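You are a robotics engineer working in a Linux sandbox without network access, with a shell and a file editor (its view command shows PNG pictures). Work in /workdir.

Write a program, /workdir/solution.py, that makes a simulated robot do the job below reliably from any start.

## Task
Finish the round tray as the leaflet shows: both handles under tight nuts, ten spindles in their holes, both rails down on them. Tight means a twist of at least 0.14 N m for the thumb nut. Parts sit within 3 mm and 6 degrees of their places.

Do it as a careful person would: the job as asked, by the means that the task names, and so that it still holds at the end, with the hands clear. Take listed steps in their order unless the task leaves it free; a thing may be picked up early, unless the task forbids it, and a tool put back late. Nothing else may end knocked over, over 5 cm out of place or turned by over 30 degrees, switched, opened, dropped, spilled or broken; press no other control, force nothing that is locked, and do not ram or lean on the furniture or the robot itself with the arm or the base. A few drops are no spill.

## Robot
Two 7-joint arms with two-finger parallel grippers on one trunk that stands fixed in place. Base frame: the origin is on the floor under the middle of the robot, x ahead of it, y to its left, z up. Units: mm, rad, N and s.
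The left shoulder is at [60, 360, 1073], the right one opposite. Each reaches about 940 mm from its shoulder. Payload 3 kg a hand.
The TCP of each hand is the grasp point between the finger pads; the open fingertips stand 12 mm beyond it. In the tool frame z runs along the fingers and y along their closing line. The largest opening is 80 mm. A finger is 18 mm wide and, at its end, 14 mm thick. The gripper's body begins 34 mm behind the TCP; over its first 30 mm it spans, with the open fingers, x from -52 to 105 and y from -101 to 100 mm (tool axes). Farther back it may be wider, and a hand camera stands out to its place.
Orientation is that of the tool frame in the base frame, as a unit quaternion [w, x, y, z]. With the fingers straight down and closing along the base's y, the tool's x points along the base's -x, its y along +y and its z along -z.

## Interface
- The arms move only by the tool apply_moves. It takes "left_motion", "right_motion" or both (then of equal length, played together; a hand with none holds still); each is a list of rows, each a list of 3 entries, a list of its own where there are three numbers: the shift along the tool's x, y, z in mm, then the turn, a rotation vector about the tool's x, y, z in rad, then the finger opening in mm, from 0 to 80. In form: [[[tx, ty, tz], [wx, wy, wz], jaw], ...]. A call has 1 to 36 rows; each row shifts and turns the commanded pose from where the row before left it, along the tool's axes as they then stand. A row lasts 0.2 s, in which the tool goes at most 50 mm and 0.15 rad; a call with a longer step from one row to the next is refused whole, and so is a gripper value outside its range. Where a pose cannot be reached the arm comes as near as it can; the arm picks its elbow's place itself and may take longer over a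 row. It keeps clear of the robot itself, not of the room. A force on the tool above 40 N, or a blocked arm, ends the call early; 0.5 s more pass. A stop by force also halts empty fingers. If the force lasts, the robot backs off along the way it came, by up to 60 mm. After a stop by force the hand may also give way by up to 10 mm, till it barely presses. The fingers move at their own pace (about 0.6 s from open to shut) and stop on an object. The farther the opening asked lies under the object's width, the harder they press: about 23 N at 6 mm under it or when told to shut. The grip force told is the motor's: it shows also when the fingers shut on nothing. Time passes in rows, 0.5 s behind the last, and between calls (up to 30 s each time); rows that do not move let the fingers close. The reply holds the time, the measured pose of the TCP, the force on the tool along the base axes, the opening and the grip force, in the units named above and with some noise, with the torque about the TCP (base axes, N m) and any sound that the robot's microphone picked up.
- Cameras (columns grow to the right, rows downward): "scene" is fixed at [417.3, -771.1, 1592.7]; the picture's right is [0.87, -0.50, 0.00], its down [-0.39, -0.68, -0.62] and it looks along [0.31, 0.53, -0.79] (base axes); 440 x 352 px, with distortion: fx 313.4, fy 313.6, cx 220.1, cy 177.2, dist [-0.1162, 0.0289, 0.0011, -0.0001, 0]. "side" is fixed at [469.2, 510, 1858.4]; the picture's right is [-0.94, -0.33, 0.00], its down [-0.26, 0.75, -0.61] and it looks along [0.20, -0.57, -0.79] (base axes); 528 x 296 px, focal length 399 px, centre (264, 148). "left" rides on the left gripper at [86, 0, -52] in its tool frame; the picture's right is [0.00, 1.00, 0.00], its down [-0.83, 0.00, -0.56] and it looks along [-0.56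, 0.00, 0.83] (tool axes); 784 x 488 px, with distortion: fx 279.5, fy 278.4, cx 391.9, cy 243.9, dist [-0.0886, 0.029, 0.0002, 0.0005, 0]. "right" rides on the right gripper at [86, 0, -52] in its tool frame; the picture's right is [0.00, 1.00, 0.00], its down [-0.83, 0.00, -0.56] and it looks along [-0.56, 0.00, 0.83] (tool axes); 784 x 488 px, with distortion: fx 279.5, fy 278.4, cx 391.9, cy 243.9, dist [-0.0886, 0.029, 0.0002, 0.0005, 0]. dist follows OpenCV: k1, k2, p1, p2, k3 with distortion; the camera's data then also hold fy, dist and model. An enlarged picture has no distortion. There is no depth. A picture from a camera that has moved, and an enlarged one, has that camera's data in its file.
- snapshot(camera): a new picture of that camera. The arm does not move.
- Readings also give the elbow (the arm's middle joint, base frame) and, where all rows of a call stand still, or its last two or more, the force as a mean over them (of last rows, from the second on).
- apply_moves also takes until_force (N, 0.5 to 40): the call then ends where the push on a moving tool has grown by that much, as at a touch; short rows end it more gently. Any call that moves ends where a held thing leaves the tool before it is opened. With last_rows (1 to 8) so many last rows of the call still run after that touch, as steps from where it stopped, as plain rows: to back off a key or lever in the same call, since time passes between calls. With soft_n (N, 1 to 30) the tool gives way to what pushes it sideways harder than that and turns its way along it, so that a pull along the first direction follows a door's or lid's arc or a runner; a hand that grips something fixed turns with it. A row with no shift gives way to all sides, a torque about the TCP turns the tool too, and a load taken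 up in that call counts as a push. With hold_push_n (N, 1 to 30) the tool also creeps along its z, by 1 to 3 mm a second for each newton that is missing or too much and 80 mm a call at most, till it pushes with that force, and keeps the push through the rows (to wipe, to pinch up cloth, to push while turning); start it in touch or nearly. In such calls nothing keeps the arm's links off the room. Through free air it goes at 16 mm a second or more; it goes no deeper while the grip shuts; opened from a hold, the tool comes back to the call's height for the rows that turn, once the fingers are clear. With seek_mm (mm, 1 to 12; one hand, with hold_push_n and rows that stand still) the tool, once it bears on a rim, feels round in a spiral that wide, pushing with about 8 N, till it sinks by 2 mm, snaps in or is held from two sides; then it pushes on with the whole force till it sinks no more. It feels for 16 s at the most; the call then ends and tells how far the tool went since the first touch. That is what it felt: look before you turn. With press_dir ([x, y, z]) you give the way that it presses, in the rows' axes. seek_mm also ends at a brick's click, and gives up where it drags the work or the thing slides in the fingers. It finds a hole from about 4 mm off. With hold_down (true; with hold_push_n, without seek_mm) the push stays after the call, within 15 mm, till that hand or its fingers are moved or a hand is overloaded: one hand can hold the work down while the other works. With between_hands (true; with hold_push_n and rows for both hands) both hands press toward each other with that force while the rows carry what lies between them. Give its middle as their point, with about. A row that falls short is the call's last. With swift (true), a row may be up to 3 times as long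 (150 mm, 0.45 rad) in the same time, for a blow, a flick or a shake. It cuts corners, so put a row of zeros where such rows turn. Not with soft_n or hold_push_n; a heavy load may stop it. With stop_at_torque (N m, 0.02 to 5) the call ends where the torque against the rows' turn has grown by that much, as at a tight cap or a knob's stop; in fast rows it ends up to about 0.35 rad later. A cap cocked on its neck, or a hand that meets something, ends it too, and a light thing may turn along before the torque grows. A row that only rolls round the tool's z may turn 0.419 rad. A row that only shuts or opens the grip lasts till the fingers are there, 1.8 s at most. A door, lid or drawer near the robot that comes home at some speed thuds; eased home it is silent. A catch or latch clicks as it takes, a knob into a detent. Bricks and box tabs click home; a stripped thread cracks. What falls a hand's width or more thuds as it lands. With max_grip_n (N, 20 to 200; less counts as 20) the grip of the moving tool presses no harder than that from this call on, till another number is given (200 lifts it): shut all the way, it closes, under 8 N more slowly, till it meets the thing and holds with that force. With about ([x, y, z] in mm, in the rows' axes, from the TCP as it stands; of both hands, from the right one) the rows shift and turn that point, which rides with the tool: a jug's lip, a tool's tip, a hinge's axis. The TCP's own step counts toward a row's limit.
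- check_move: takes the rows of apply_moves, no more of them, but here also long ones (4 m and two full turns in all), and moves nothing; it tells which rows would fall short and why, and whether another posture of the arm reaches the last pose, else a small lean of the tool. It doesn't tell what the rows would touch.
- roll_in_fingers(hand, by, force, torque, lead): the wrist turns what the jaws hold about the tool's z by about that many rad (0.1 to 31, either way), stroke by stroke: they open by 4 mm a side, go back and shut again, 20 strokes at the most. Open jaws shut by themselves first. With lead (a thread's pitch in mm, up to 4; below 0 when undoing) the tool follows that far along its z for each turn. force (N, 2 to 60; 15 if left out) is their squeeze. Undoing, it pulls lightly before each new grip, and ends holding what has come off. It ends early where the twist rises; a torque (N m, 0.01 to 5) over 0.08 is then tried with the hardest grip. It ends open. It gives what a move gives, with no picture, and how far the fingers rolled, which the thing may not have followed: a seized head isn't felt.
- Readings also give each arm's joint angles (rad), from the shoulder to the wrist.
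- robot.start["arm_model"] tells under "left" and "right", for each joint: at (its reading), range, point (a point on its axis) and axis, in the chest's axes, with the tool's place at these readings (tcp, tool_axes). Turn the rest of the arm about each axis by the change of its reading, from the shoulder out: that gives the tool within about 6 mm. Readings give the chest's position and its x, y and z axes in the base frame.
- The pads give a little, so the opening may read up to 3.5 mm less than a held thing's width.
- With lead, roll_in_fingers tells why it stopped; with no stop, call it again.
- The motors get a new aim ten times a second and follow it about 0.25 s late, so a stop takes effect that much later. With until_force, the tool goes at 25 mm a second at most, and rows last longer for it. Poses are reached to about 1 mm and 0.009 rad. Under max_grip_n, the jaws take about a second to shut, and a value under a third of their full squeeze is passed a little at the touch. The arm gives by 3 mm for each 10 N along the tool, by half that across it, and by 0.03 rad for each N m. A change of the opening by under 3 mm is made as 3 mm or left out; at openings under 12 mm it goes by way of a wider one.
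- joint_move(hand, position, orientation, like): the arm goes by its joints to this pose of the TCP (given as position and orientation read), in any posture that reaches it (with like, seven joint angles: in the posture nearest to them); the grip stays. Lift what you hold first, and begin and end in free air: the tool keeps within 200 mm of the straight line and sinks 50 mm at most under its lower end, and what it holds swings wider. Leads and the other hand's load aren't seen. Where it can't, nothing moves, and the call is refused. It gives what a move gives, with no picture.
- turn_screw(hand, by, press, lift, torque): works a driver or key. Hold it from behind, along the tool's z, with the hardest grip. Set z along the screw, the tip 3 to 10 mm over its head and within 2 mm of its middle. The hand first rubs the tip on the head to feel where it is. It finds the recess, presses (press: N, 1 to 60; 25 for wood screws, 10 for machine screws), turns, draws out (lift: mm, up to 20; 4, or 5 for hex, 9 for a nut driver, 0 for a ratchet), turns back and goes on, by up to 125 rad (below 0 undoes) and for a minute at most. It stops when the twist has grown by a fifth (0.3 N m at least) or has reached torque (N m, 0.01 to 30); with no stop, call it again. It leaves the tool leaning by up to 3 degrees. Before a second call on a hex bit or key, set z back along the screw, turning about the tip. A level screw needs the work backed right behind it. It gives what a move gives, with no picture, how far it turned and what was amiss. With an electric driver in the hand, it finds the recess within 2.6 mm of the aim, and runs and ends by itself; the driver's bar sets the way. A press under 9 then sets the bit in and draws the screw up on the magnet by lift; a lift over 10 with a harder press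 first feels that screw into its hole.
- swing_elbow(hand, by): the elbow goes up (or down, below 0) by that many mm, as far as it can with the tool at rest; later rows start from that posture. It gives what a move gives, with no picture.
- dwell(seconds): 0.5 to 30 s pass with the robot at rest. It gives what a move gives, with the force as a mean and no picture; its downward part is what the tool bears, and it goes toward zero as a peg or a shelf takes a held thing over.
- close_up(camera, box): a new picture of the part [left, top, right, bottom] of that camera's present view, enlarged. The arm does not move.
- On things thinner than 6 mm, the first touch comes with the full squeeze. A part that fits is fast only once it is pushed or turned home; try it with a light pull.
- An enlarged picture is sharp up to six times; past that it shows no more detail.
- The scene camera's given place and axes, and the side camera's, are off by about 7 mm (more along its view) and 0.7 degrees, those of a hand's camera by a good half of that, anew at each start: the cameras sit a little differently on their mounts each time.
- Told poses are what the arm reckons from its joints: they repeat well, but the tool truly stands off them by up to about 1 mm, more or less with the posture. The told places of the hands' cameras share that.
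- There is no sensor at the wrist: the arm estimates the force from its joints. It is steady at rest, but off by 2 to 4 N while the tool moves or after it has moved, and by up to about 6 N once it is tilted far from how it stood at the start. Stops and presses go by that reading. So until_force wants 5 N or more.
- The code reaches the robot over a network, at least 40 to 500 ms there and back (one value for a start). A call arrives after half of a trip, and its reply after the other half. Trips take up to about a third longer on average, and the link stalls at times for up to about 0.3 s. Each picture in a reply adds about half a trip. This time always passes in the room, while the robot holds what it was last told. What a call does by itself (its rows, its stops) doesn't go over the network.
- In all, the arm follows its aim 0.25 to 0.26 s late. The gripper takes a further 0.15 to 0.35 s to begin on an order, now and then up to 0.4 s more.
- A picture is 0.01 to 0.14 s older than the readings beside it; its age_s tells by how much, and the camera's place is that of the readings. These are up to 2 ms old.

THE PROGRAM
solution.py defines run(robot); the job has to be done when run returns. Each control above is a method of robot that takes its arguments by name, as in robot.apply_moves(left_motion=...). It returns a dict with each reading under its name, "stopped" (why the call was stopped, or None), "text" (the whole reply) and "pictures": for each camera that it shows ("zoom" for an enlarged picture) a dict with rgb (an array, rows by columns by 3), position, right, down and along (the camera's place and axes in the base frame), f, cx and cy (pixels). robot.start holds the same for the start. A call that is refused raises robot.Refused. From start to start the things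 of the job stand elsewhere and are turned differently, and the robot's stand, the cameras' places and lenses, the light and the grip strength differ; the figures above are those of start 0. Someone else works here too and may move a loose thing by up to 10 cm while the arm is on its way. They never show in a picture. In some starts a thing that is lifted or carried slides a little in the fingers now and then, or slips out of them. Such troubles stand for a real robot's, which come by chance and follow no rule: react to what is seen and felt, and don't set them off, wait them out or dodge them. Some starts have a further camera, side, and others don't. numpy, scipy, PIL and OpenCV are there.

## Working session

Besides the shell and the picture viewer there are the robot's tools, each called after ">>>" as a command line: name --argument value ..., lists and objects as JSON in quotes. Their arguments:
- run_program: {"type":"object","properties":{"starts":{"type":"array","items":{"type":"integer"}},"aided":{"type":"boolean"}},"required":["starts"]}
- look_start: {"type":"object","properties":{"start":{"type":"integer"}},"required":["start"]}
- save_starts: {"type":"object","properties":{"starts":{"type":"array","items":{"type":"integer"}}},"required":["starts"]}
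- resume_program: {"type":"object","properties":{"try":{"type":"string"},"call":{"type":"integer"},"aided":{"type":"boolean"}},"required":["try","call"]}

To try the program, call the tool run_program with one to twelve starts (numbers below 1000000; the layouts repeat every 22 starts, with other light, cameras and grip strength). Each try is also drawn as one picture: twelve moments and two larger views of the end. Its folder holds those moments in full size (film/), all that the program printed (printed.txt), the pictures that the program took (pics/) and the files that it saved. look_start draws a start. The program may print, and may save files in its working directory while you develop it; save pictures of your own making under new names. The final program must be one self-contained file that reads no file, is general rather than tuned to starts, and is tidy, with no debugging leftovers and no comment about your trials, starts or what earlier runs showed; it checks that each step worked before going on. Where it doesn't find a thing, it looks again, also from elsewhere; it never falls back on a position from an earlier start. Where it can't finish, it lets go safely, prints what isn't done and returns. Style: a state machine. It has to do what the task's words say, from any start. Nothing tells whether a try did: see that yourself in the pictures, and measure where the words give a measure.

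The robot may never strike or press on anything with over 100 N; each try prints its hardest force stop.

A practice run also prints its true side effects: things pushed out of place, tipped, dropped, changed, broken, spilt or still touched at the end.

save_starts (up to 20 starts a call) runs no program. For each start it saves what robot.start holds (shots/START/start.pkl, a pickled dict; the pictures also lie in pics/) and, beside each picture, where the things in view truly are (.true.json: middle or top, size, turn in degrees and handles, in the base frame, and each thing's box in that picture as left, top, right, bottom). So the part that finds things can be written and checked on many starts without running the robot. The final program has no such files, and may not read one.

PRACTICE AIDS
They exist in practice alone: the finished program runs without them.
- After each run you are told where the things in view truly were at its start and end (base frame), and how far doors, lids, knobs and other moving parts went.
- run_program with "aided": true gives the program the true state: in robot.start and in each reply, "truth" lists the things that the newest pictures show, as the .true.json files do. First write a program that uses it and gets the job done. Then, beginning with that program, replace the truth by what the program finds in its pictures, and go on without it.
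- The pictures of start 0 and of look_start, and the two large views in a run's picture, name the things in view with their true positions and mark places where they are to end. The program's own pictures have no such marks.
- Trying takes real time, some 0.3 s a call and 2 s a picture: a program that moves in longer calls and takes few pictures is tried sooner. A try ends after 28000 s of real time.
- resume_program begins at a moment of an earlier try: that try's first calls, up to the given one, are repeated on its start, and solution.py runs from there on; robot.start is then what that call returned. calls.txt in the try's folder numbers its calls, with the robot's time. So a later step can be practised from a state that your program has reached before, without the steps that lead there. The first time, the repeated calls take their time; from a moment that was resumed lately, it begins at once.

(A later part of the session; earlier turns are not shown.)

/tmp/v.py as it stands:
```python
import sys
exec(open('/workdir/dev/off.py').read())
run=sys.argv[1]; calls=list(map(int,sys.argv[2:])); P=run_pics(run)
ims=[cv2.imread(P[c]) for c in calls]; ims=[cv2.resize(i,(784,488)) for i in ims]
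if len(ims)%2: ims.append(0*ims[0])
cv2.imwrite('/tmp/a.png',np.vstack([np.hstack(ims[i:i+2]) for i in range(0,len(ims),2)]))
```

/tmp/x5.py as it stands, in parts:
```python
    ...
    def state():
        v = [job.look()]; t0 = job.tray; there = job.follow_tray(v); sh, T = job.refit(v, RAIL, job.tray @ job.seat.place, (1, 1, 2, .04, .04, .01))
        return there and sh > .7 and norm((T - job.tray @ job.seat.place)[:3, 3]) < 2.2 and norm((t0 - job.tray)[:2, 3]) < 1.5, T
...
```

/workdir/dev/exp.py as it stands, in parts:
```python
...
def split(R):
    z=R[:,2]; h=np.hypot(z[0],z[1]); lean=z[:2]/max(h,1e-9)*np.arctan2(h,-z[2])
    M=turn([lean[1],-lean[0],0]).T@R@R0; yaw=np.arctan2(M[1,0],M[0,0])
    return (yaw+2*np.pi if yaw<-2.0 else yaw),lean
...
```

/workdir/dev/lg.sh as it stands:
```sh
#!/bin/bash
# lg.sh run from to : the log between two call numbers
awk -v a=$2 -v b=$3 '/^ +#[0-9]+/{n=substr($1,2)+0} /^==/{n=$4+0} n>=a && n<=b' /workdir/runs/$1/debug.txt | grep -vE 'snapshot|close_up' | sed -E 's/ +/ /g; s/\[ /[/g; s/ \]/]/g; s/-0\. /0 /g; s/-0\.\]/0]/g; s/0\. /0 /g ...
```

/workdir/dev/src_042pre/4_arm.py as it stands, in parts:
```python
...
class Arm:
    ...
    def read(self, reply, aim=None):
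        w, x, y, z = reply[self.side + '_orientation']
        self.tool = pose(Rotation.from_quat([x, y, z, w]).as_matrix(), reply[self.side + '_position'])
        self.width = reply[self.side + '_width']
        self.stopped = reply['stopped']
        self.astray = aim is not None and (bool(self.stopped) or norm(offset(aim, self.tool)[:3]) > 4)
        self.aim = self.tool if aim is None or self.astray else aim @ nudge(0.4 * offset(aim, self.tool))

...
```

```bash
cd /workdir; dev/lg.sh 042_start53 487 560 150 | grep -v marks | awk '/-held/{n++; if(n>2 && $5<0.53) next} {print}' | head -90
```

```text
 fit nut v2 r4.0 0.88 [731. -378.1 763.3] d [0 0 -0.3 0 0 0]
== CHOOSE call 487 t1147 cpu28 far right nut try2
 plan spindle cost 1.4 w15 [760 35. 770] y3.67 [0.1 0.06] -> far spindle 1 [783. -350 789.] y1.54 [0 -0.12]
== PICK call 487 t1147 cpu28 far spindle 1 try1
 #488 t1150 n3 [731.5 -378.2 866.7] y0.68 [0 0] f [-2.3 1.2 0.3] w 31.0 
 #489 t1156 n28 [760.2 34.6 867.3] y3.67 [0.1 0.06] f [-2. 0 0.6] w 28.1 
 fit spindle v1 r4.0 1.00 [760 35. 757.8] d [0 0.2 -0.1 0 0 0]
 #491 t1161 n16 [760.5 35.2 799.7] y3.66 [0.1 0.06] f [-2.6 0.3 1.6] w 28.1 
 fit spindle v1 r4.0 0.97 [760.1 34.8 757.7] d [0.2 -0.2 -0.1 0 0 0.1]
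 #493 t1163 n3 [760.3 35. 789.4] y3.67 [0.11 0.06] f [-3.1 0.3 0.1] w 28.1 
 #494 t1165 n7 [760.2 34.7 769.7] y3.67 [0.11 0.06] f [-2.1 0.9 0.6] w 28.1 
 #495 t1167 n2 [760.2 34.7 769.7] y3.67 [0.11 0.06] f [-1.9 0.8 0.5] w 14.8 g40 
== SLIDE_HOLDER call 495 t1167 cpu28 far spindle 1 try1
 #496 t1175 n36 [654.2 34.8 770.6] y3.66 [0.11 0.06] f [0.6 0.2 -1.2] w 14.8 g40 
 #497 t1176 n4 [647.9 35. 769.9] y3.66 [0.11 0.06] f [2.4 0.1 1.1] w 14.8 g40 
 #498 t1178 n2 [649.6 35.1 769.8] y3.67 [0.1 0.06] f [-5.2 -0.4 1.2] w 14.8 g41 
== LIFT call 498 t1178 cpu28 far spindle 1 try1
 #499 t1180 n5 [651.4 34.6 785.3] y3.66 [0.11 0.06] f [-1.2 -0.3 0.2] w 14.8 g40 
== PLACE call 499 t1180 cpu28 far spindle 1 try1
 #500 t1181 n4 [650.6 35.2 855.5] y3.66 [0.11 0.06] f [-2.4 0.8 -1.2] w 15.1 
 #501 t1182 n27 [652.6 28.5 855.5] y3.64 [0.11 0.06] f [-3.1 -0.7 -0.2] w 0.0 g31 STOP row 1 : the held thing left the tool; the commanded pose is now
 #502 t1183 n2 [652.5 28.7 855.5] y3.64 [0.11 0.06] f [-1.8 1.1 0.4] w 0.0 g31 
 #503 t1185 n2 [652.5 28.6 855.5] y3.64 [0.11 0.06] f [-1.7 1.4 0.5] w 28.1 
== SEARCH call 503 t1185 cpu28 far spindle 1 try1
 #504 t1186 n1 [652.3 28.6 867.3] y3.64 [0.11 0.06] f [-2.3 -0.4 0.1] w 28.1 
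 #505 t1188 n7 [693.7 41.5 949.5] y3.70 [0.01 0] f [-3.3 1.3 0.6] w 79.5 
 #507 t1193 n16 [693.6 41.4 950] y2.14 [0 0] f [-2.2 0.4 -0.2] w 79.5 
 #509 t1198 n16 [693.1 41.7 950.4] y0.56 [0 0] f [-1.2 0.3 1.2] w 79.5 
 #511 t1202 n16 [693.7 41.8 949.2] y-1.01 [0 0] f [-1.5 1.5 -0.1] w 79.5 
 fit tray v4 r3.0 1.00 [676.3 -255. 759.2] d [-0.6 -0.7 -0.1 0 0 0.1]
 fit spindle v4 r4.0 0.96 [651.3 100 757.9] d [2. 0 -0.2 0 0 0]
 fit spindle v4 r4.0 0.96 [704.8 -29.6 757.7] d [0.5 0.2 -0.1 0 0 -0.1]
 fit spindle v4 r4.0 0.93 [649.7 -29. 757.7] d [0.5 0.8 -0.1 0 0 0]
 fit spindle v4 r4.0 0.95 [706.3 99.3 757.7] d [1.9 -0.7 -0.1 0 0 0.1]
 fit spindle v4 r4.0 0.97 [759.8 -30.2 757.8] d [0.4 -0.1 -0.1 0 0 -0.1]
 fit spindle v4 r4.0 0.94 [705.5 34.9 757.8] d [1.2 -0.2 -0.1 0 0 0]
 fit spindle v4 r4.0 0.94 [760.5 34.2 757.7] d [1.4 -0.8 -0.2 0 0 -0.1]
 fit spindle v4 r4.0 0.96 [596.2 100.9 757.8] d [1.7 0.7 -0.2 0 0 0]
 fit spindle v4 r4.0 0.95 [761.3 98.7 757.8] d [2.1 -1.3 -0.1 0 0 0]
 #513 t1206 n5 [652.3 27.9 949.5] y-0.99 [0 0] f [-0.6 2.5 0.7] w 79.5 
 #515 t1210 n16 [652.7 28.4 949.4] y0.58 [0 0] f [-2.2 0.6 0.2] w 79.5 
 #517 t1215 n16 [652.7 29. 949.4] y2.15 [0 0] f [-2.1 0.6 1.] w 79.5 
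 #519 t1220 n16 [652.7 28.2 949.2] y3.72 [0 0] f [-2.3 1.2 0.9] w 79.5 
 fit tray v4 r3.0 1.00 [676.4 -255.1 759.4] d [0.1 -0.1 0.1 0 0 -0.1]
 fit spindle v4 r4.0 0.95 [651.5 99.8 757.8] d [0.2 -0.2 -0.1 0 0 0]
 fit spindle v4 r4.0 0.97 [705. -29.8 757.7] d [0.1 -0.2 0 0 0 0]
 fit spindle v4 r4.0 0.95 [649.9 -29.2 757.6] d [0.2 -0.2 -0.1 0 0 0.1]
 fit spindle v4 r4.0 0.98 [706.5 99.1 757.7] d [0.2 -0.3 0 0 0 -0.1]
 fit spindle v4 r4.0 0.94 [760 -30.4 757.7] d [0.1 -0.2 0 0 0 0]
 fit spindle v4 r4.0 0.93 [705.7 34.6 757.7] d [0.2 -0.3 -0.1 0 0 -0.1]
 fit spindle v4 r4.0 0.94 [760.7 34.1 757.7] d [0.2 -0.1 -0.1 0 0 -0.1]
 fit spindle v4 r4.0 0.98 [596.5 100.7 757.7] d [0.2 -0.1 -0.1 0 0 0]
 fit spindle v4 r4.0 0.98 [761.5 98.5 757.7] d [0.2 -0.2 -0.1 0 0 0]
 fit spindle v4 r4.0 0.95 [650.1 35.1 757.7] d [0.2 -0.1 0 0 0 0]
 loose s(651,100,758) s(705,-30,758) s(650,-29,758) s(706,99,758) s(760,-30,758) s(706,35,758) s(761,34,758) s(596,101,758) s(762,98,758) r(764,-527,7
== CHOOSE call 520 t1220 cpu30 far spindle 1 try1
 plan spindle cost 3.2 w15 [762. 98. 770] y3.67 [0.26 0.15] -> far spindle 1 [783. -350 788.] y1.54 [-0.01 -0.3]
== PICK call 520 t1220 cpu31 far spindle 1 try2
 #521 t1224 n9 [761. 98.2 867.5] y3.66 [0.25 0.15] f [-2.7 1.3 0.6] w 28.4 
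 fit spindle v1 r4.0 0.98 [761.4 98.7 757.7] d [-0.1 0.2 0 0 0 0]
 #523 t1229 n16 [760.9 98.8 799.1] y3.67 [0.26 0.15] f [-2.1 1.3 0.7] w 28.4 
 fit spindle v1 r4.0 0.97 [761.4 98.5 757.6] d [0 -0.2 -0.1 0 0 0]
 #525 t1231 n2 [760.8 98.8 789.9] y3.67 [0.26 0.15] f [-2. 1.8 2.] w 28.4 
 #526 t1233 n8 [761.1 98.7 769.8] y3.67 [0.26 0.15] f [-2.2 1.9 -0.2] w 28.4 
 #527 t1235 n2 [761. 98.8 769.8] y3.67 [0.26 0.15] f [-2.3 2. -0.2] w 14.8 g40 
== LIFT call 527 t1235 cpu31 far spindle 1 try2
 #528 t1237 n5 [761.6 98.4 784.3] y3.67 [0.26 0.15] f [-2.3 1.3 -0.4] w 14.8 g40 
== PLACE call 528 t1237 cpu31 far spindle 1 try2
 #529 t1238 n4 [762. 98.1 855.2] y3.67 [0.26 0.15] f [-1.7 1.2 0.3] w 14.8 g40 
 #530 t1244 n24 [783.7 -349.6 854.9] y1.55 [-0.01 -0.3] f [-1.9 0.5 0.1] w 14.8 g40 
 fit spindle-held v2 r2.5 1.00 [783.8 -348.8 843.] d [-0.3 0.5 0 0 0 0]
 fit tray v1 r4.0 0.94 [676.7 -254.3 759.7] d [0.3 0.8 0.4 0 0 0]
 #533 t1249 n12 [783.6 -350.1 811.7] y1.54 [-0.01 -0.3] f [-3.3 1.4 1.1] w 14.8 g40 
 fit spindle-held v2 r2.5 0.93 [783.7 -349.3 799.7] d [0 0.1 0 -0.2 0 0]
 fit tray v1 r2.0 0.62 [676.8 -254.4 759.8] d [0.1 -0.1 0.6 0 0 -0.2]
 #536 t1251 n3 [783.8 -349.8 855.6] y1.54 [-0.01 -0.3] f [-2.7 0.8 -0.7] w 14.8 g40 
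 #537 t1253 n4 [783.9 -349.6 856.] y1.54 [-0.01 -0.3] f [-2.7 0.6 -0.4] w 14.8 g40 
 fit spindle-held v2 r2.5 1.00 [783.8 -349.2 843.9] d [0 -0.1 0 0.2 0 0]
 fit tray v1 r4.0 0.95 [676.6 -254.6 759.6] d [-0.1 -0.2 0.3 0 0 0]
 #540 t1257 n12 [783.9 -350 812.] y1.55 [-0.01 -0.3] f [-2.4 -0.1 1.1] w 14.8 g40 
 fit spindle-held v2 r2.5 0.93 [783.9 -349.4 799.8] d [0 0.1 0 -0.2 0 0]
 fit tray v1 r2.0 0.64 [676.4 -254.5 759.1] d [-0.2 0.1 -0.1 0 0 0.1]
 #543 t1260 n3 [784. -350.1 855.7] y1.55 [-0.01 -0.3] f [-3.1 0.5 1.1] w 14.8 g40 
 #544 t1262 n4 [784. -350 856.1] y1.54 [-0.01 -0.3] f [-2.6 1.2 0.3] w 14.8 g40 
 fit spindle-held v2 r2.5 1.00 [784.3 -349.2 843.8] d [0 0 0 0.1 0 0]
 fit tray v1 r4.0 0.95 [676.9 -254.5 759.5] d [0.3 0.1 0.2 0 0 0]
 #547 t1266 n12 [783.9 -350.6 811.9] y1.54 [-0.01 -0.3] f [-2. 1.1 1.1] w 14.8 g40 
 fit spindle-held v2 r2.5 0.92 [784.1 -349.9 799.6] d [0 0 0 -0.2 0 0]
 fit tray v1 r2.0 0.63 [677.1 -254.5 759.6] d [0.2 0 0.4 0 0 -0.2]
 #550 t1269 n3 [784. -350 856.2] y1.54 [-0.01 -0.3] f [-3.8 0.9 0.7] w 14.8 g40 
```

```bash
cd /workdir; dev/lg.sh 042_start52 826 856 150 | grep -v marks | awk '/-held/{n++; if(n>2 && $5<0.53) next} {print}' | head -60; python3 /tmp/v.py 042_start52 $(grep -E "#8(4[0-9]|5[0-2]) (snap|close)" runs/042_start52/debug.txt | sed -E 's/ *#([0-9]+).*/\1/' | head -4)
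```

```text
 #826 t1790 n2 [645. -368.1 788.8] y1.54 [-0.01 -0.4] f [-0.4 2.6 -0.4] w 28.1 
== CHECK call 826 t1790 cpu44 near spindle 5 try1
 #827 t1792 n4 [644.5 -367.7 808.8] y1.54 [-0.01 -0.4] f [-0.6 1.7 -0.7] w 28.1 
 #828 t1794 n5 [644. -368.2 833.4] y1.54 [-0.01 -0.4] f [-0.3 1.4 -1.6] w 28.1 
 fit tray v1 r3.0 0.88 [757.2 -279.2 760] d [0.4 0.1 0.3 0 0 -0.1]
 fit spindle v1 r4.0 0.97 [644.6 -367.3 776.8] d [0.1 0 -0.2 0.5 -0.1 0]
== CHOOSE call 829 t1794 cpu44 near spindle 5 try0
 plan rail cost 0.2 w20 [778. -534. 744.] y-0.01 [0 0] -> near rail [614. -274. 810] y1.54 [0 0]
== PICK call 829 t1794 cpu44 near rail try1
 #830 t1796 n3 [643.9 -368.6 869.7] y1.54 [-0.01 -0.4] f [0.2 -0.1 -2.] w 28.1 
 #831 t1802 n23 [778.7 -534.2 866.3] y-0.01 [0 0] f [-2.5 1.5 0.2] w 32.2 
 fit rail v1 r4.0 0.84 [778.6 -533.9 728.6] d [0.1 0.3 -0.1 0 0 0]
 fit rail v1 r2.0 0.83 [778.6 -533.9 728.6] d [0.1 0.3 -0.1 0 0 0]
 fit rail v1 r7.0 0.84 [778.6 -533.9 728.6] d [0.1 0.3 -0.1 0 0 0]
 #833 t1808 n21 [778.4 -533.8 773.8] y-0.01 [0 0] f [-0.2 -0.8 -0.3] w 32.2 
 fit rail v1 r4.0 0.75 [778.6 -533.7 728.7] d [0 0.2 0.1 0 0 0]
 fit rail v1 r2.0 0.75 [778.6 -533.7 728.7] d [0 0.2 0.1 0 0 0]
 fit rail v1 r7.0 0.75 [778.6 -533.7 728.7] d [0 0.2 0.1 0 0 0]
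 #835 t1810 n2 [778.7 -533.8 764.5] y-0.01 [0 0] f [-1.5 1.5 -0.9] w 32.2 
 #836 t1812 n8 [778.7 -533.5 744.] y-0.02 [0 0.01] f [0.2 2. -0.8] w 32.2 
 #837 t1814 n2 [778.7 -533.5 744.1] y-0.02 [0 0.01] f [0.2 2. -0.9] w 20.0 g26 
== LIFT call 837 t1814 cpu45 near rail try1
 #838 t1816 n5 [778.4 -533.6 759.2] y-0.02 [0 0.01] f [0.4 1.4 -1.8] w 20.0 g26 
== PLACE call 838 t1816 cpu45 near rail try1
 #839 t1818 n5 [778.1 -533.6 837.2] y-0.02 [0 0.01] f [-0.4 0.3 -0.5] w 20.0 g26 
 #840 t1822 n16 [614.2 -274.5 837.6] y1.53 [0 -0.01] f [-0.7 1. -0.2] w 20.0 g26 
 fit rail-held v1 r2.5 0.93 [613.9 -274.8 822.1] d [-0.6 -0.2 0.1 0 -0.3 0.3]
 fit tray v1 r4.0 0.87 [757. -279.2 759.7] d [-0.2 0 -0.1 0 0 0.2]
 #842 t1824 n5 [614.1 -274.7 832.] y1.53 [0 -0.01] f [-0.9 1.5 -0.2] w 20.0 g26 
 fit rail-held v1 r2.5 0.92 [614.1 -275.3 816.4] d [0 -0.2 -0.1 0 -0.1 0.1]
 fit tray v1 r2.0 0.89 [757. -279.2 759.5] d [0.1 -0.1 -0.2 0 0 0]
 #844 t1827 n5 [614.7 -274.3 822.4] y1.53 [-0.01 -0.01] f [-0.1 -0.2 0.5] w 20.0 g26 
 #845 t1830 n10 [614.8 -274.2 810.4] y1.53 [-0.01 0] f [-0.3 0.6 0.7] w 20.0 g26 
 #846 t1831 n3 [614.9 -274.1 809.5] y1.53 [-0.01 0] f [0.6 -0.5 0.3] w 20.0 g27 
 fit rail-held v1 r2.5 0.94 [614.6 -274.6 794.1] d [0 0 0 0 -0.1 0]
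 #848 t1833 n2 [614.8 -274.1 809.5] y1.53 [-0.01 0] f [0.6 -0.4 0.3] w 20.0 g26 
 #849 t1835 n2 [614.8 -274.1 809.3] y1.53 [-0.01 0] f [0.1 -0.8 -0.7] w 32.2 
== CHECK call 849 t1835 cpu45 near rail try1
 #850 t1836 n4 [614.7 -274.3 829.6] y1.53 [-0.01 0] f [-1.3 1.3 -1.5] w 32.2 ['heard: thud, thud']
 #851 t1838 n5 [614.6 -274.4 854.2] y1.53 [-0.01 0] f [-0.5 2.2 -0.3] w 32.2 
 fit tray v1 r3.0 0.70 [756.4 -279.9 759.7] d [-0.6 -0.7 0 0 0 -0.2]
 fit rail v1 r4.0 0.23 [613.6 -275.1 793.5] d [0.1 -0.2 -0.2 -0.5 0.4 0]
 fit rail v1 r2.0 0.25 [613.5 -274.8 793.9] d [0 0.1 0.2 -1.2 0.1 0.1]
 fit rail v1 r7.0 0.23 [613.6 -275.2 793.5] d [0.1 -0.2 -0.2 -0.5 0.4 0]
 #853 t1840 n1 [614.4 -274.1 867.2] y1.53 [-0.01 0] f [0.8 -0.3 -0.6] w 32.2 
 #854 t1845 n17 [755.9 -280.4 950.9] y3.26 [0 0] f [0.4 0.3 -1.6] w 79.9 ['heard: thud, thud']
 #856 t1849 n16 [756.2 -280.1 950.2] y1.69 [0 0] f [-0.6 2.3 0.6] w 79.9 
```

View /tmp/a.png

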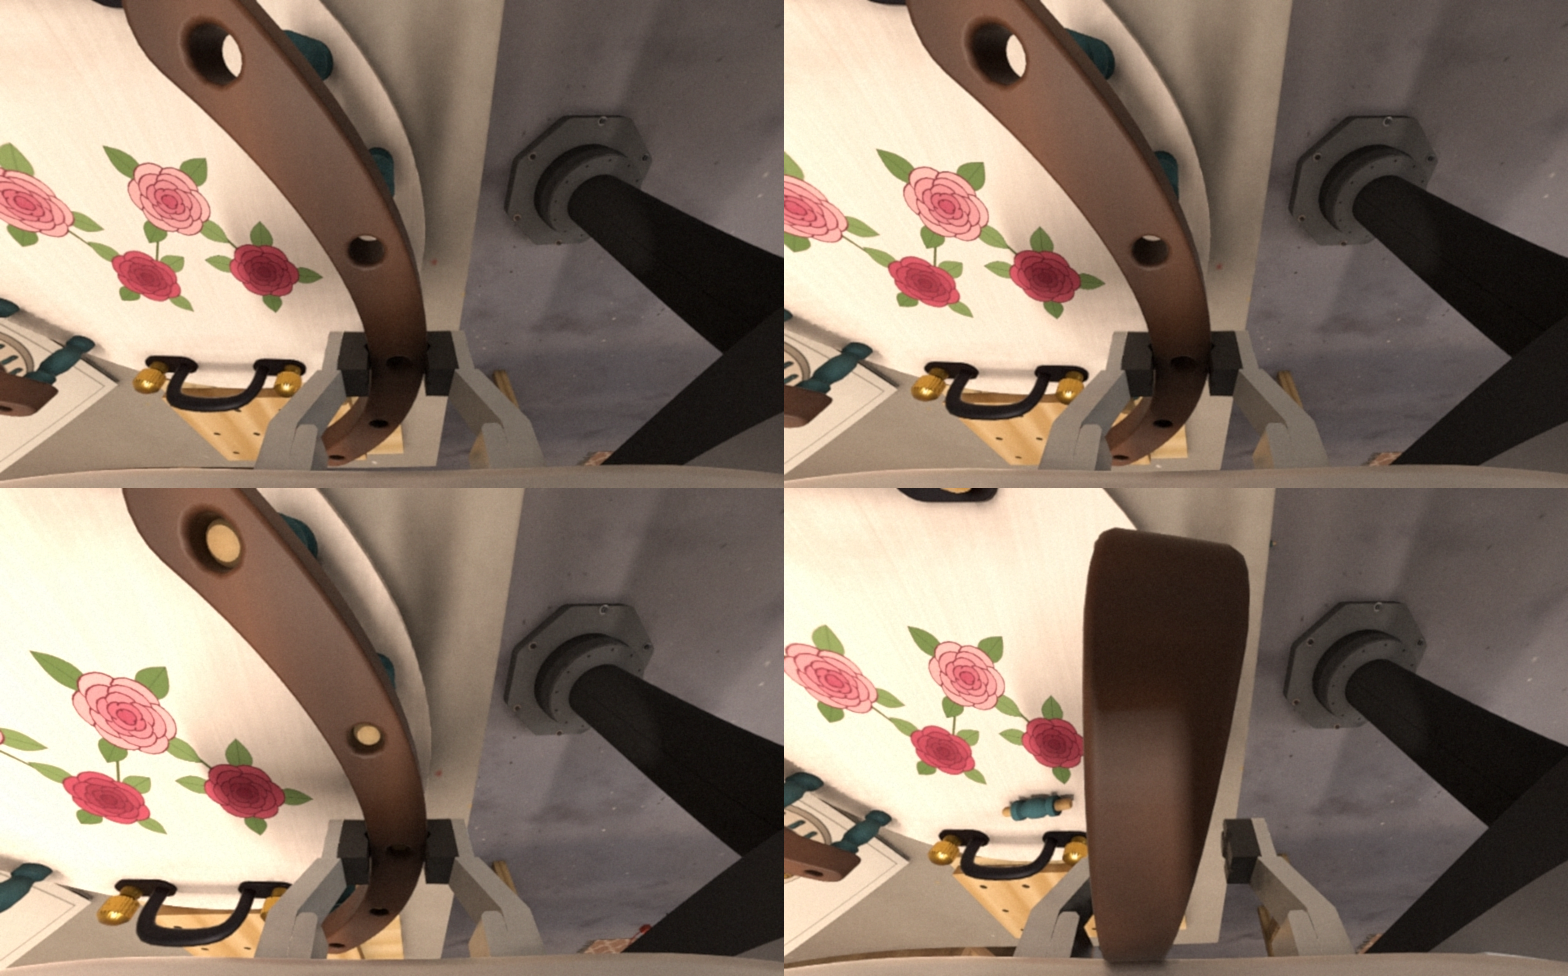

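```bash
cd /workdir; ls runs | sed 's/_start.*//' | uniq -c | tail -12 | tr '\n' ' '; ls -la /tmp/x*.py; for f in /tmp/x3.py /tmp/x4.py; do echo "--- $f"; cat $f | cut -c1-220; done 2>/dev/null | head -90
```

```text
      1 031       1 032       2 033       8 034       6 035       4 036       8 037      10 038       8 039       8 040       4 041      10 042 -rw-r--r-- 1 agent agent  457 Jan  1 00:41 /tmp/x1.py
-rw-r--r-- 1 agent agent 1553 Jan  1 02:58 /tmp/x2.py
-rw-r--r-- 1 agent agent 2080 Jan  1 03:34 /tmp/x3.py
-rw-r--r-- 1 agent agent 4666 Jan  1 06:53 /tmp/x4.py
-rw-r--r-- 1 agent agent 3915 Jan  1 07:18 /tmp/x5.py
-rw-r--r-- 1 agent agent 2392 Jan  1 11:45 /tmp/x6.py
--- /tmp/x3.py
TOTAL = [0]; rng = np.random.default_rng(int(abs(time.time()*1000)) % 100000); _out = open('cyc.txt', 'w')
def press(job, way, g):
    arm = job.arm; zs = []
    for _ in range(4):
        before = arm.tool[2, 3]
        if way == 0: ok = arm.move(raised(arm.aim, -1.2), step=0.4, rest=1, until_force=5) and before - arm.tool[2, 3] > 0.4
        else: ok = arm.move(raised(arm.aim, -3.6), step=0.4, until_force=5)
        zs.append(round(arm.tool[2, 3] - g, 1))
        if not ok: break
    return zs, bool(arm.stopped)
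_ins = Job.insert
def _insert(self):
    ok = _ins(self)
    if ok: print('first', *press(self, 1, self.seat_pose()[2, 3]), file=_out, flush=True)
    return ok
Job.insert = _insert
def HOOK(job, state):
    if state is State.CHOOSE and not job.seats[0].done:
        for s in job.seats[:12]: s.done = True
    if state is State.CHECK:
        arm = job.arm; r = job.robot; base = arm.tool.copy(); last = {}
        rd = arm.read
        def read(reply, aim=None): last['t'] = reply['text']; last['f'] = np.array(reply['right_ft_force']); rd(reply, aim)
        arm.read = read
        for n in range(14):
            if TOTAL[0] >= 42: return None
            TOTAL[0] += 1
            arm.move(base, rest=1, jaw=28); arm.set_jaw(0); g = arm.tool.copy()
            if not job.holding(): print('LOST', n, file=_out, flush=True); return None
            want = np.r_[rng.uniform(-.5, .5), rng.uniform(-.4, .4), -rng.uniform(0, 1.6)]
            arm.move(g @ nudge([0, 0, -4, 0, 0, 0]), g @ nudge([*want, 0, 0, 0]), step=1.2, rest=2); z0 = arm.tool[2, 3] - g[2, 3]; f0 = last['f'][2]
            zs, st = press(job, n % 2, g[2, 3]); f1 = last['f'][2]
            arm.move(arm.tool, rest=1); z2 = arm.tool[2, 3] - g[2, 3]; f2 = last['f'][2]
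            arm.set_jaw(28); thud = 'thud' in last['t']
            print('AB'[n % 2], '%.1f' % z0, zs, 'S' if st else '-', 'z %.1f %.1f' % (z2, arm.tool[2, 3] - g[2, 3]), 'f', f0, f1, f2, last['f'][2], 'THUD' if thud else '', file=_out, flush=True)
            if thud: return None
        del arm.read
    return state
--- /tmp/x4.py
_out = open('cyc.txt', 'w'); PH = dict(p=0); DROPS = []
def out(*a): print(*a, file=_out, flush=True)
def probe(job, rng):
    arm = job.arm; res = []
    arm.move(tool_at((650, -270, 950), 1.5), rest=2)
    spots = [(610, -270, 800), (630, -360, 800), (630, -180, 800), (820, -270, 800), (650, 0, 745), (760, -580, 745), (600, -80, 740), (740, -270, 790), (780, -60, 745), (600, -450, 740)]
    for n in range(70):
        at = np.array(spots[rng.integers(len(spots))], float); yaw = bearing(at) + rng.uniform(-2.0, 3.7); m = rng.choice([-1.5, -1.2, -1.0, -0.6, 0.6, 0.9])
        goal = tool_at(at, yaw) @ nudge([0, 0, 0, 0, m, 0]); y2, lean = yaw_and_lean(goal)
        a = np.hstack([arm.aim[:3, 3], *yaw_and_lean(arm.aim)]); b = np.hstack([at + (0, 0, 100), y2, lean]); c = np.hstack([at, y2, lean])
        rows, aim = [], arm.aim
        for p in [*np.linspace(a, b, 25)[1:], *np.linspace(b, c, 4)[1:]]:
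            s = offset(aim, tool_at(p[:3], p[3], p[4:])); rows.append([s[:3].tolist(), s[3:].tolist(), 30.0]); aim = aim @ nudge(s)
        try: r = job.robot._r.check_move(right_motion=rows); r = {k: v for k, v in r.items() if k not in ('pictures', 'truth')}
        except job.robot.Refused as e: r = dict(text='REFUSED ' + str(e))
        res.append((at, yaw, m, goal, r))
    pickle.dump(res, open('probe.pkl', 'wb'))
def cycles(job, rng):
    arm = job.arm; last = {}; rd = arm.read
    def read(reply, aim=None): last['t'] = last.get('t', '') + ('H' if 'heard' in reply['text'] else ''); last['f'] = np.array(reply['right_ft_force']); rd(reply, aim)
    arm.read = read; job.seat.filled = False
    for n in range(34):
        goal = job.tray @ job.seat.place @ job.twist @ job.grip
        arm.move(goal, step=2, rest=1, jaw=32); arm.set_jaw(0); job.hold = inv(job.grip)
        if not job.holding(): out('LOST'); break
        way = 'PG'[rng.integers(2)]; last['t'] = ''
        arm.move(raised(goal, 18), step=3, rest=2)
        v = job.look_at_hold()
        if not (job.follow_hold(v, RAIL.held) and job.follow_tray(v, 2.0)): out('UNSEEN', last['t']); break
        b = flat(*rng.uniform(-.4, .4, 2), 0); z0 = job.seat_pose()[2, 3]
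        ok = arm.move(b @ job.seat_pose(13), step=4, rest=1) and arm.move(b @ job.seat_pose(2), step=1.2, until_force=7); a = last['t']; z1 = arm.tool[2, 3] - z0
        if ok and way == 'P': arm.move(raised(arm.aim, -7), step=0.4, until_force=5)
        elif ok: arm.move(b @ job.seat_pose(0.8), step=0.6, rest=1, until_force=5)
        z2 = arm.tool[2, 3] - z0; st = (arm.stopped or '-')[8:30]; c = last['t']; w = arm.width
        if z2 > 3 and job.holding(): out(way, 'CAUGHT %.1f' % z2); arm.move(raised(arm.tool, 5), step=2); job.insert()
        job.let_go(); good = job.sits([job.look()], job.seat)
        out(way, '%.1f %.1f' % (z1, z2), st, w, repr((a, c, last['t'])), 'ok' if good else 'BAD')
        if not good: break
    del arm.read; job.hold = None; arm.move(raised(arm.tool, 40), step=5, jaw=32); job.seat.filled = True
_place = Job.place
def place(self):
    if PH['p'] < 2: return _place(self)
    rng = PH['rng']; arm = self.arm; mv = arm.move; calls = []
    arm.move = lambda goal, **k: (calls.append((goal, k)), True)[1]
    self.travel(self.seat_pose()); del arm.move
    up, over = calls[0][0], calls[-1][0]; f = rng.uniform(-0.5, 1.1); jaw = self.part.kind.jaw + 10
    if f < 0: mv(raised(arm.aim, (up - arm.aim)[2, 3] * -2 * f), step=18); at = arm.tool[:3, 3]; arm.set_jaw(jaw)
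    else:
        mv(up, step=18); a, b = (np.hstack([T[:3, 3], *yaw_and_lean(T)]) for T in (arm.aim, over)); p = a + min(f, 1) * 0.8 * (b - a)
        mv(tool_at(p[:3], p[3], p[4:])); at = arm.tool[:3, 3]; mv(over, jaw=jaw, rest=2)
```

```bash
cd /workdir; for d in runs/03[89]_* runs/040_*; do [ -f $d/cyc.txt ] && { echo "$d P:$(grep -c '^P' $d/cyc.txt) G:$(grep -c '^G' $d/cyc.txt)"; grep -E "BAD|LOST|UNSEEN|CAUGHT|'H|H'" $d/cyc.txt | grep -v DROP | cut -c1-150; }; done; sed -n '/def cycles/,/^_place/p' /tmp/x5.py | cut -c1-240; head -5 runs/039_*/cyc.txt | cut -c1-120 | head -24
```

```text
runs/038_start29 P:2 G:1
P CAUGHT 5.4
UNSEEN 
runs/038_start30 P:0 G:0
runs/038_start31 P:6 G:2
P 1.9 -0.2 in row 12 (right hand) 20.1 ('', '', '') BAD
runs/038_start32 P:2 G:4
UNSEEN 
runs/038_start33 P:6 G:1
P CAUGHT 7.4
UNSEEN 
runs/038_start34 P:3 G:0
P 2.3 2.2 in row 4 (right hand): 6.8 ('', 'H', 'HH') BAD
runs/038_start37 P:5 G:4
UNSEEN 
runs/038_start38 P:7 G:1
P CAUGHT 9.4
P CAUGHT 8.7
P CAUGHT 11.0
P 11.0 11.0 in row 6 (right hand): 20.1 ('', '', '') BAD
runs/038_start42 P:0 G:0
runs/038_start44 P:6 G:6
P CAUGHT 11.2
G CAUGHT 7.8
UNSEEN 
runs/039_start29 P:0 G:0
runs/039_start30 P:0 G:0
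runs/039_start31 P:0 G:0
runs/039_start32 P:0 G:0
runs/039_start33 P:0 G:0
runs/039_start34 P:0 G:0
runs/039_start37 P:0 G:0
runs/039_start42 P:0 G:0
runs/040_start29 P:0 G:0
runs/040_start30 P:0 G:0
runs/040_start31 P:0 G:0
runs/040_start32 P:0 G:0
runs/040_start33 P:0 G:0
runs/040_start34 P:0 G:0
runs/040_start37 P:0 G:0
runs/040_start42 P:0 G:0
def cycles(job, rng):
    arm = job.arm; last = {}; rd = arm.read
    def read(reply, aim=None): last['t'] = last.get('t', '') + ('H' if 'heard' in reply['text'] else ''); last['f'] = np.array(reply['right_ft_force']); rd(reply, aim)
    arm.read = read; job.seat.filled = False
    def state():
        v = [job.look()]; t0 = job.tray; there = job.follow_tray(v); sh, T = job.refit(v, RAIL, job.tray @ job.seat.place, (1, 1, 2, .04, .04, .01))
        return there and sh > .7 and norm((T - job.tray @ job.seat.place)[:3, 3]) < 2.2 and norm((t0 - job.tray)[:2, 3]) < 1.5, T
    good, T = state(); out('first', good)
    for n in range(26 if good else 0):
        goal = flat(*T[:3, 3], heading(T)) @ job.twist @ job.grip; last['t'] = ''
        arm.move(goal, step=1, rest=2, jaw=26); arm.set_jaw(0, max_grip_n=20); job.hold = inv(job.grip)
        if not job.holding() or arm.stopped or last['t']: out('REGRIP', arm.stopped, last['t']); break
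        gap = rng.choice([0.5, 1.2, 3.0])
        arm.move(raised(goal, 22), step=3, rest=2, max_grip_n=200)
        v = job.look_at_hold()
        if not (job.follow_hold(v, RAIL.held) and job.follow_tray(v, 2.0)): out('UNSEEN', last['t']); break
        z0 = job.seat_pose()[2, 3]
        ok = arm.move(job.seat_pose(14), step=4, rest=2) and arm.move(job.seat_pose(max(2, gap)), step=1.2, until_force=5); z1 = arm.tool[2, 3] - z0
        if ok: arm.move(job.seat_pose(gap), step=0.6, rest=1, until_force=5)
        job.follow_hold(job.look_at_hold(), RAIL.held); z2 = (arm.tool - job.seat_pose())[2, 3]; c = last['t']
        if z2 > gap + 1.5 and job.holding(): out('CAUGHT %.1f' % z2); arm.move(raised(arm.tool, 8), step=2); job.insert(); z2 = (arm.tool - job.seat_pose())[2, 3]; gap = 0.9
        job.let_go(); good, T = state()
        out('G', gap, '%.1f %.1f' % (z1, z2), repr((c, last['t'])), 'ok' if good else 'BAD')
        if not good: break
    del arm.read; job.hold = None; arm.move(raised(arm.tool, 40), step=5, jaw=32, max_grip_n=200); job.seat.filled = True
_place = Job.place
==> runs/039_start29/cyc.txt <==

==> runs/039_start30/cyc.txt <==

==> runs/039_start31/cyc.txt <==

==> runs/039_start32/cyc.txt <==

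==> runs/039_start33/cyc.txt <==

==> runs/039_start34/cyc.txt <==

==> runs/039_start37/cyc.txt <==

==> runs/039_start42/cyc.txt <==
```

```bash
cd /workdir; for d in runs/040_*; do echo "$d"; grep -E "^(G|first|REGRIP|UNSEEN|CAUGHT)" $d/cyc.txt | head -3; done 2>/dev/null | head -30; tail -3 runs/039_start29/printed.txt runs/039_start29/debug.txt | cut -c1-200; head -12 runs/040_start29/cyc.txt | cut -c1-160; cat runs/038_start44/cyc.txt | head -16 | cut -c1-120
```

```text
runs/040_start29
first False
runs/040_start30
first False
runs/040_start31
first False
runs/040_start32
first False
runs/040_start33
first False
runs/040_start34
first False
runs/040_start37
first False
runs/040_start42
first False
first False
P CAUGHT 11.2
P 11.2 11.2 in row 6 (right hand): 19.9 ('', '', '') ok
P 1.5 0.1 in row 11 (right hand) 19.9 ('', '', '') ok
P 1.9 0.0 in row 11 (right hand) 19.9 ('', '', '') ok
G 1.7 0.6  20.2 ('', '', '') ok
P 2.3 -4.8  0.0 ('', '', '') ok
G CAUGHT 7.8
G 7.8 7.8 in row 8 (right hand): 19.9 ('', '', '') ok
G 2.0 1.2  19.9 ('', '', '') ok
P 2.6 0.5 in row 6 (right hand): 20.2 ('', '', '') ok
G 2.1 1.0  19.9 ('', '', '') ok
G 2.4 1.3  19.9 ('', '', '') ok
UNSEEN tail: option used in invalid context -- 3
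```

```bash
cd /workdir; cat /tmp/x2.py | cut -c1-250; for d in runs/035_* runs/036_*; do echo "$d $(wc -l < $d/cyc.txt 2>/dev/null)"; tail -n 2 $d/cyc.txt 2>/dev/null | cut -c1-140; done; grep -l "heard" runs/03[47]_*/debug.txt runs/04[12]_*/debug.txt | tr '\n' ' '
```

```text
TOTAL = [0]; rng = np.random.default_rng(int(abs(time.time()*1000)) % 100000); _out = open('cyc.txt', 'w')
def HOOK(job, state):
    if state is State.CHOOSE and not job.seats[0].done:
        for s in job.seats[:12]: s.done = True
    if state is State.CHECK:
        arm = job.arm; r = job.robot; base = arm.tool.copy(); last = {}
        rd = arm.read
        def read(reply, aim=None): last['t'] = reply['text']; last['f'] = np.array(reply['right_ft_force']); rd(reply, aim)
        arm.read = read; ok = True
        for n in range(40):
            if TOTAL[0] >= 110: return None
            TOTAL[0] += 1
            arm.move(base, rest=1, jaw=28); arm.set_jaw(0); g = arm.tool.copy()
            if not job.holding(): print('LOST', n, file=_out, flush=True); ok = False; arm.set_jaw(28); break
            want = np.r_[rng.uniform(-.7, .7), rng.uniform(-.5, .5), -rng.uniform(-.6, 2.2)]
            arm.move(g @ nudge([0, 0, -3, 0, 0, 0]), g @ nudge([*want, 0, 0, 0]), step=1.2, rest=3); h = arm.tool.copy(); f = last['f']
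            arm.set_jaw(28); thud = 'thud' in last['t']
            print(n, *offset(g, h)[:3].round(2), *offset(base, h)[:2].round(2), *(h[:3, :3].T @ (f - last['f'])).round(1), int(thud), file=_out, flush=True)
            if thud: ok = False; break
        del arm.read
        arm.move(raised(arm.aim, 20), step=5)
        job.seat.filled = ok; job.seat.done = True
        if all(s.done for s in job.seats[12:17]):
            for s in job.seats[12:17]: s.done = s.filled
        return State.CHOOSE
    return state
runs/035_start29 49
LOST 7
LOST 0
runs/035_start31 7
5 0.01 0.16 -1.92 -0.23 -0.03 -4.5 0.5 0.7 0
LOST 6
runs/035_start32 12
1 -0.1 -0.09 -2.12 -0.02 0.32 -1.8 0.1 0.4 0
LOST 2
runs/035_start33 89
8 0.01 -0.1 -1.2 0.46 0.27 -0.0 0.1 -0.1 1
0 0.34 0.59 -1.95 0.36 0.49 1.1 -0.1 0.4 1
runs/035_start35 45
5 0.13 -0.05 -0.0 -0.05 0.41 0.0 -0.4 -1.8 0
6 0.12 -0.07 -2.0 0.03 -0.64 -0.1 -0.1 0.5 1
runs/035_start36 88
3 -0.47 0.16 -1.69 -0.74 0.38 -0.0 0.1 0.1 0
LOST 4
runs/036_start29 3
A 1.6 [np.float64(0.4), np.float64(-0.1), np.float64(-0.1)] - z -0.1 -0.5 f 0.4 5.8 4.2 2.3 
LOST 1
runs/036_start31 46
B 0.5 [np.float64(0.1)] S z 0.1 0.1 f -0.7 -0.3 -0.2 0.0 
first [np.float64(-0.3)] True
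runs/036_start33 46
B 1.4 [np.float64(0.2)] S z 0.2 0.2 f 0.9 1.7 1.6 1.6 
first [np.float64(0.3)] True
runs/036_start36 46
B 0.8 [np.float64(0.2)] S z 0.2 0.2 f -0.1 -0.1 0.1 0.0 
first [np.float64(0.6)] True
runs/034_start31/debug.txt runs/034_start35/debug.txt runs/037_start38/debug.txt runs/037_start43/debug.txt runs/041_start29/debug.txt runs/041_start30/debug.txt runs/041_start32/debug.txt runs/042_start52/debug.txt 
```

```bash
cd /workdir; python3 - <<'EOF'
import glob,numpy as np
rows=[]
for f in glob.glob('runs/035_*/cyc.txt'):
    L=[l.split() for l in open(f)]
    for i,l in enumerate(L):
        if l[0]=='LOST': continue
        bad=l[-1]=='1' or (i+1<len(L) and L[i+1][0]=='LOST' and int(L[i+1][1])==int(l[0])+1)
        rows.append([-float(l[3]),np.hypot(float(l[4]),float(l[5])),np.hypot(float(l[6]),float(l[7])),bad])
R=np.array(rows)
for a,b in ((-2,0),(0,.3),(.3,.6),(.6,.9),(.9,1.2),(1.2,1.5),(1.5,1.8),(1.8,3)):
    m=(R[:,0]>=a)&(R[:,0]<b); print(a,b,m.sum(),int(R[m,3].sum()))
print(R[R[:,3]>0].round(2))
EOF
grep -B6 -A2 heard runs/037_start38/debug.txt | grep -v -E "snapshot|marks" | head -24 | cut -c1-170;  grep -B3 -A1 heard runs/034_start31/debug.txt runs/034_start35/debug.txt runs/037_start43/debug.txt -h | grep -v -E "snapshot|marks" | head -30 | cut -c1-170
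```

```text
-2 0 24 0
0 0.3 52 0
0.3 0.6 30 1
0.6 0.9 24 3
0.9 1.2 25 5
1.2 1.5 46 9
1.5 1.8 29 11
1.8 3 32 11
[[1.6  0.52 1.08 1.  ]
 [2.66 0.4  2.   1.  ]
 [1.84 0.78 3.22 1.  ]
 [1.85 1.09 1.39 1.  ]
 [1.6  0.5  0.1  1.  ]
 [0.46 0.63 0.98 1.  ]
 [1.39 0.64 1.12 1.  ]
 [2.   0.64 0.14 1.  ]
 [1.4  0.17 0.   1.  ]
 [0.83 1.13 0.81 1.  ]
 [1.79 0.34 0.   1.  ]
 [1.   0.4  0.2  1.  ]
 [1.   0.54 0.   1.  ]
 [1.1  0.36 0.1  1.  ]
 [2.1  0.54 0.14 1.  ]
 [1.3  0.57 0.14 1.  ]
 [1.31 0.49 0.1  1.  ]
 [1.31 0.46 0.1  1.  ]
 [2.12 0.32 1.8  1.  ]
 [1.92 0.23 4.53 1.  ]
 [1.21 0.37 1.73 1.  ]
 [1.96 0.72 0.1  1.  ]
 [0.88 0.43 0.1  1.  ]
 [1.29 0.38 0.22 1.  ]
 [1.6  0.64 3.   1.  ]
 [2.6  0.49 4.99 1.  ]
 [1.5  0.85 3.2  1.  ]
 [0.8  0.81 0.   1.  ]
 [1.2  0.53 0.1  1.  ]
 [1.95 0.61 1.1  1.  ]
 [1.54 0.47 0.92 1.  ]
 [1.72 1.39 0.99 1.  ]
 [0.94 0.74 1.7  1.  ]
 [1.4  0.32 0.   1.  ]
 [1.7  0.35 0.1  1.  ]
 [1.7  1.08 0.14 1.  ]
 [1.   0.31 0.36 1.  ]
 [1.6  0.31 2.75 1.  ]
 [2.3  0.23 0.   1.  ]
 [1.69 0.83 0.1  1.  ]]
     fit rail-held v1 r2.5 0.98 [ 595.5 -285.2  816.8] d [-0.  -0.1 -0.   0.  -0.   0.1]
     fit tray v1 r2.0 0.97 [ 738.3 -288.1  759.9] d [-0.2 -0.1  0.1 -0.   0.   0. ]
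  #834 t1790 apply n5 [ 596.  -285.1  822.9] y1.55 [ 0. -0.] f [-1.4  1.1  0. ] w 20.1 g26  
  #835 t1793 apply n10 [ 596.2 -284.8  811.3] y1.55 [ 0. -0.] f [-0.2  0.5  0.2] w 20.1 g27  
  #836 t1795 apply n18 [ 596.7 -284.8  808.3] y1.55 [-0.   -0.01] f [-0.3 -0.5  0.2] w 0.0 g20 STOP stopped in row 7 (right hand): the held thing left the tool; the comma
  #837 t1796 apply n2 [ 596.6 -284.6  808.2] y1.55 [-0.   -0.01] f [-0.4 -0.1 -0.3] w 0.0 g20  ['heard: thud, thud, thud, thud']
  #838 t1798 apply n2 [ 596.6 -284.6  808.1] y1.55 [-0.   -0.01] f [-0.1 -0.2 -0.5] w 32.0   
== SEARCH call 838 t1798 cpu64 near rail try1
--
  #844 t1813 apply n16 [ 596.5 -284.4  950.1] y0.14 [0. 0.] f [ 0.   0.4 -0.8] w 79.9   
  #846 t1818 apply n16 [ 596.2 -284.6  949.8] y-1.43 [0. 0.] f [ 0.  -0.3 -1.1] w 79.9   
     fit tray v4 r3.0 0.15 [ 739.2 -288.8  760.2] d [ 0.9 -0.6  0.5  0.   0.   0.3]
  #848 t1822 apply n8 [ 738.3 -288.   950.2] y-1.47 [0. 0.] f [-0.9  0.9 -0.4] w 79.9   ['heard: thud']
  #850 t1826 apply n16 [ 738.7 -288.4  950.5] y0.10 [ 0. -0.] f [-0.7  0.6 -0.2] w 79.9   
     fit spindle-held v2 r3.5 0.68 [ 625.3 -343.1  777.3] d [ 0.1  0.3  4.9  4.2 -0.3 -0. ]
     fit spindle-held v2 r3.5 0.28 [ 625.2 -345.   769.6] d [-0.1 -1.7  1.2 -0.7  0.  -0. ]
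  #762 t1401 apply n2 [ 625.  -342.5  789.6] y1.52 [0.02 0.36] f [-0.4  0.4  0. ] w 15.9 g35  
  #763 t1403 apply n2 [ 625.  -342.5  789.6] y1.52 [0.02 0.36] f [-0.4  0.4  0.2] w 28.1   ['heard: thud']
== CHECK call 763 t1403 cpu70 near spindle 5 try1
--
  #936 close_up
     fit spindle-held v2 r2.5 1.00 [ 612.8 -298.4  778.5] d [ 0.1 -0.1  0.1 -0.7 -0.1  0. ]
  #937 t1702 apply n2 [ 613.1 -298.9  790.2] y1.73 [ 0.01 -0.02] f [-0.2  0.6 -0.2] w 15.3 g23  
  #938 t1703 apply n2 [ 613.1 -298.9  790.2] y1.73 [ 0.01 -0.02] f [-0.1  0.7  0. ] w 28.2   ['heard: thud']
== CHECK call 938 t1703 cpu78 near spindle 4 try1
--
  #66 t146 apply n5 [ 751.4 -653.3  770. ] y0.01 [-0.01  0.  ] f [-2.1 -2.  -1.1] w 9.6 g35  
== PLACE call 66 t146 cpu20 right handle try1
  #67 t148 apply n6 [ 751.3 -653.1  865.4] y0.01 [-0.01  0.  ] f [-0.4 -1.5 -2. ] w 9.6 g35  
  #68 t149 apply n12 [ 757.8 -556.1  866.2] y0.01 [-0.01  0.  ] f [-0.5 -2.2  1.8] w 0.0 g27 STOP stopped in row 4 (right hand): the held thing left the tool; the command
  #69 t150 apply n2 [ 757.8 -556.1  866.1] y0.01 [-0.01  0.  ] f [-0.8 -2.3  1.3] w 0.0 g27  
```

```bash
cd /workdir; cat > /tmp/sl.py <<'EOF'
import glob,re,sys,numpy as np
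for f in sorted(glob.glob('runs/03[0-47]_*/debug.txt')+glob.glob('runs/04[2-9]_*/debug.txt')):
    ev=[];state='';last='';grp=[];call=0
    L=open(f).read().split('\n')+['== END']
    def flush():
        global grp
        if grp:
            best=max(grp,key=lambda g:g[0]); first=grp[0]
            d=best[1]-(first[1]-first[2][:3])
            if best[0]<0.7 or np.linalg.norm(d)>2 or (len(grp)>1 and best[0]>first[0]+.1): ev.append('%s@%d s%.2f d%s'%(best[3],call,best[0],d.round().astype(int)))
        grp=[]
    for l in L:
        m=re.match(r'\s+fit (\w+)-held v\d r[\d.]+ ([\d.]+) \[(.*?)\] d \[(.*?)\]',l)
        if m: grp.append((float(m[2]),np.array(m[3].split(),float),np.array(m[4].split(),float),m[1][0])); continue
        flush()
        m=re.match(r'\s+#(\d+)',l)
        if m: call=int(m[1])
        if l.startswith('=='): state=l.split()[1]+' '+(' '.join(l.split()[6:-1]))
        if 'left the tool' in l and 'TIGHT' not in state and 'RUN_D' not in state: ev.append('OUT@%d(%s)'%(call,state.split()[-1][0] if 'spindle' not in state else 's'))
    if ev: print(f.split('/')[1],' '.join(ev[:7]))
EOF
python3 /tmp/sl.py | cut -c1-230
```

```text
033_start0 s@49 s0.76 d[-1  3  0] s@52 s0.97 d[ 0 -1  1]
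033_start5 s@49 s0.36 d[0 0 0] s@52 s0.98 d[-1  2  0] s@108 s0.77 d[ 0 -2  0]
034_start29 n@298 s0.87 d[ 2 -1  1]
034_start30 h@68 s0.90 d[  1   0 -14] h@73 s0.95 d[ 2  0 -2]
034_start31 n@289 s0.79 d[2 0 1]
034_start32 n@91 s0.80 d[2 1 0] n@181 s0.92 d[-3 -1  2] n@240 s0.79 d[4 2 0] n@343 s0.73 d[ 3 -1  2]
034_start35 h@46 s0.90 d[ 0  0 -4] n@91 s0.91 d[-3  0  2] n@312 s0.80 d[2 1 0] n@435 s0.88 d[ 2 -1  1] n@525 s0.78 d[-2  0  0]
034_start36 n@91 s0.81 d[2 1 0]
037_start38 OUT@836(r)
037_start39 OUT@818(s)
037_start40 OUT@90(n)
037_start41 OUT@177(n) n@308 s0.91 d[ 2 -1  0] s@499 s1.00 d[ 0 -1 -7]
037_start43 OUT@68(h)
042_start45 OUT@44(h) r@734 s0.52 d[ 0 -1 -2] r@737 s0.48 d[ 0 -1  3] r@739 s0.49 d[0 1 3] r@742 s0.46 d[ 0  0 -1] r@744 s0.50 d[ 0 -1  5] r@747 s0.49 d[0 0 3]
042_start46 n@293 s0.70 d[-3  2 -3] s@493 s0.99 d[ 0  1 -8] OUT@797(s) OUT@917(r) r@947 s0.92 d[ 0 -2 -4]
042_start49 OUT@682(s)
042_start50 OUT@45(h)
042_start53 OUT@501(s)
```

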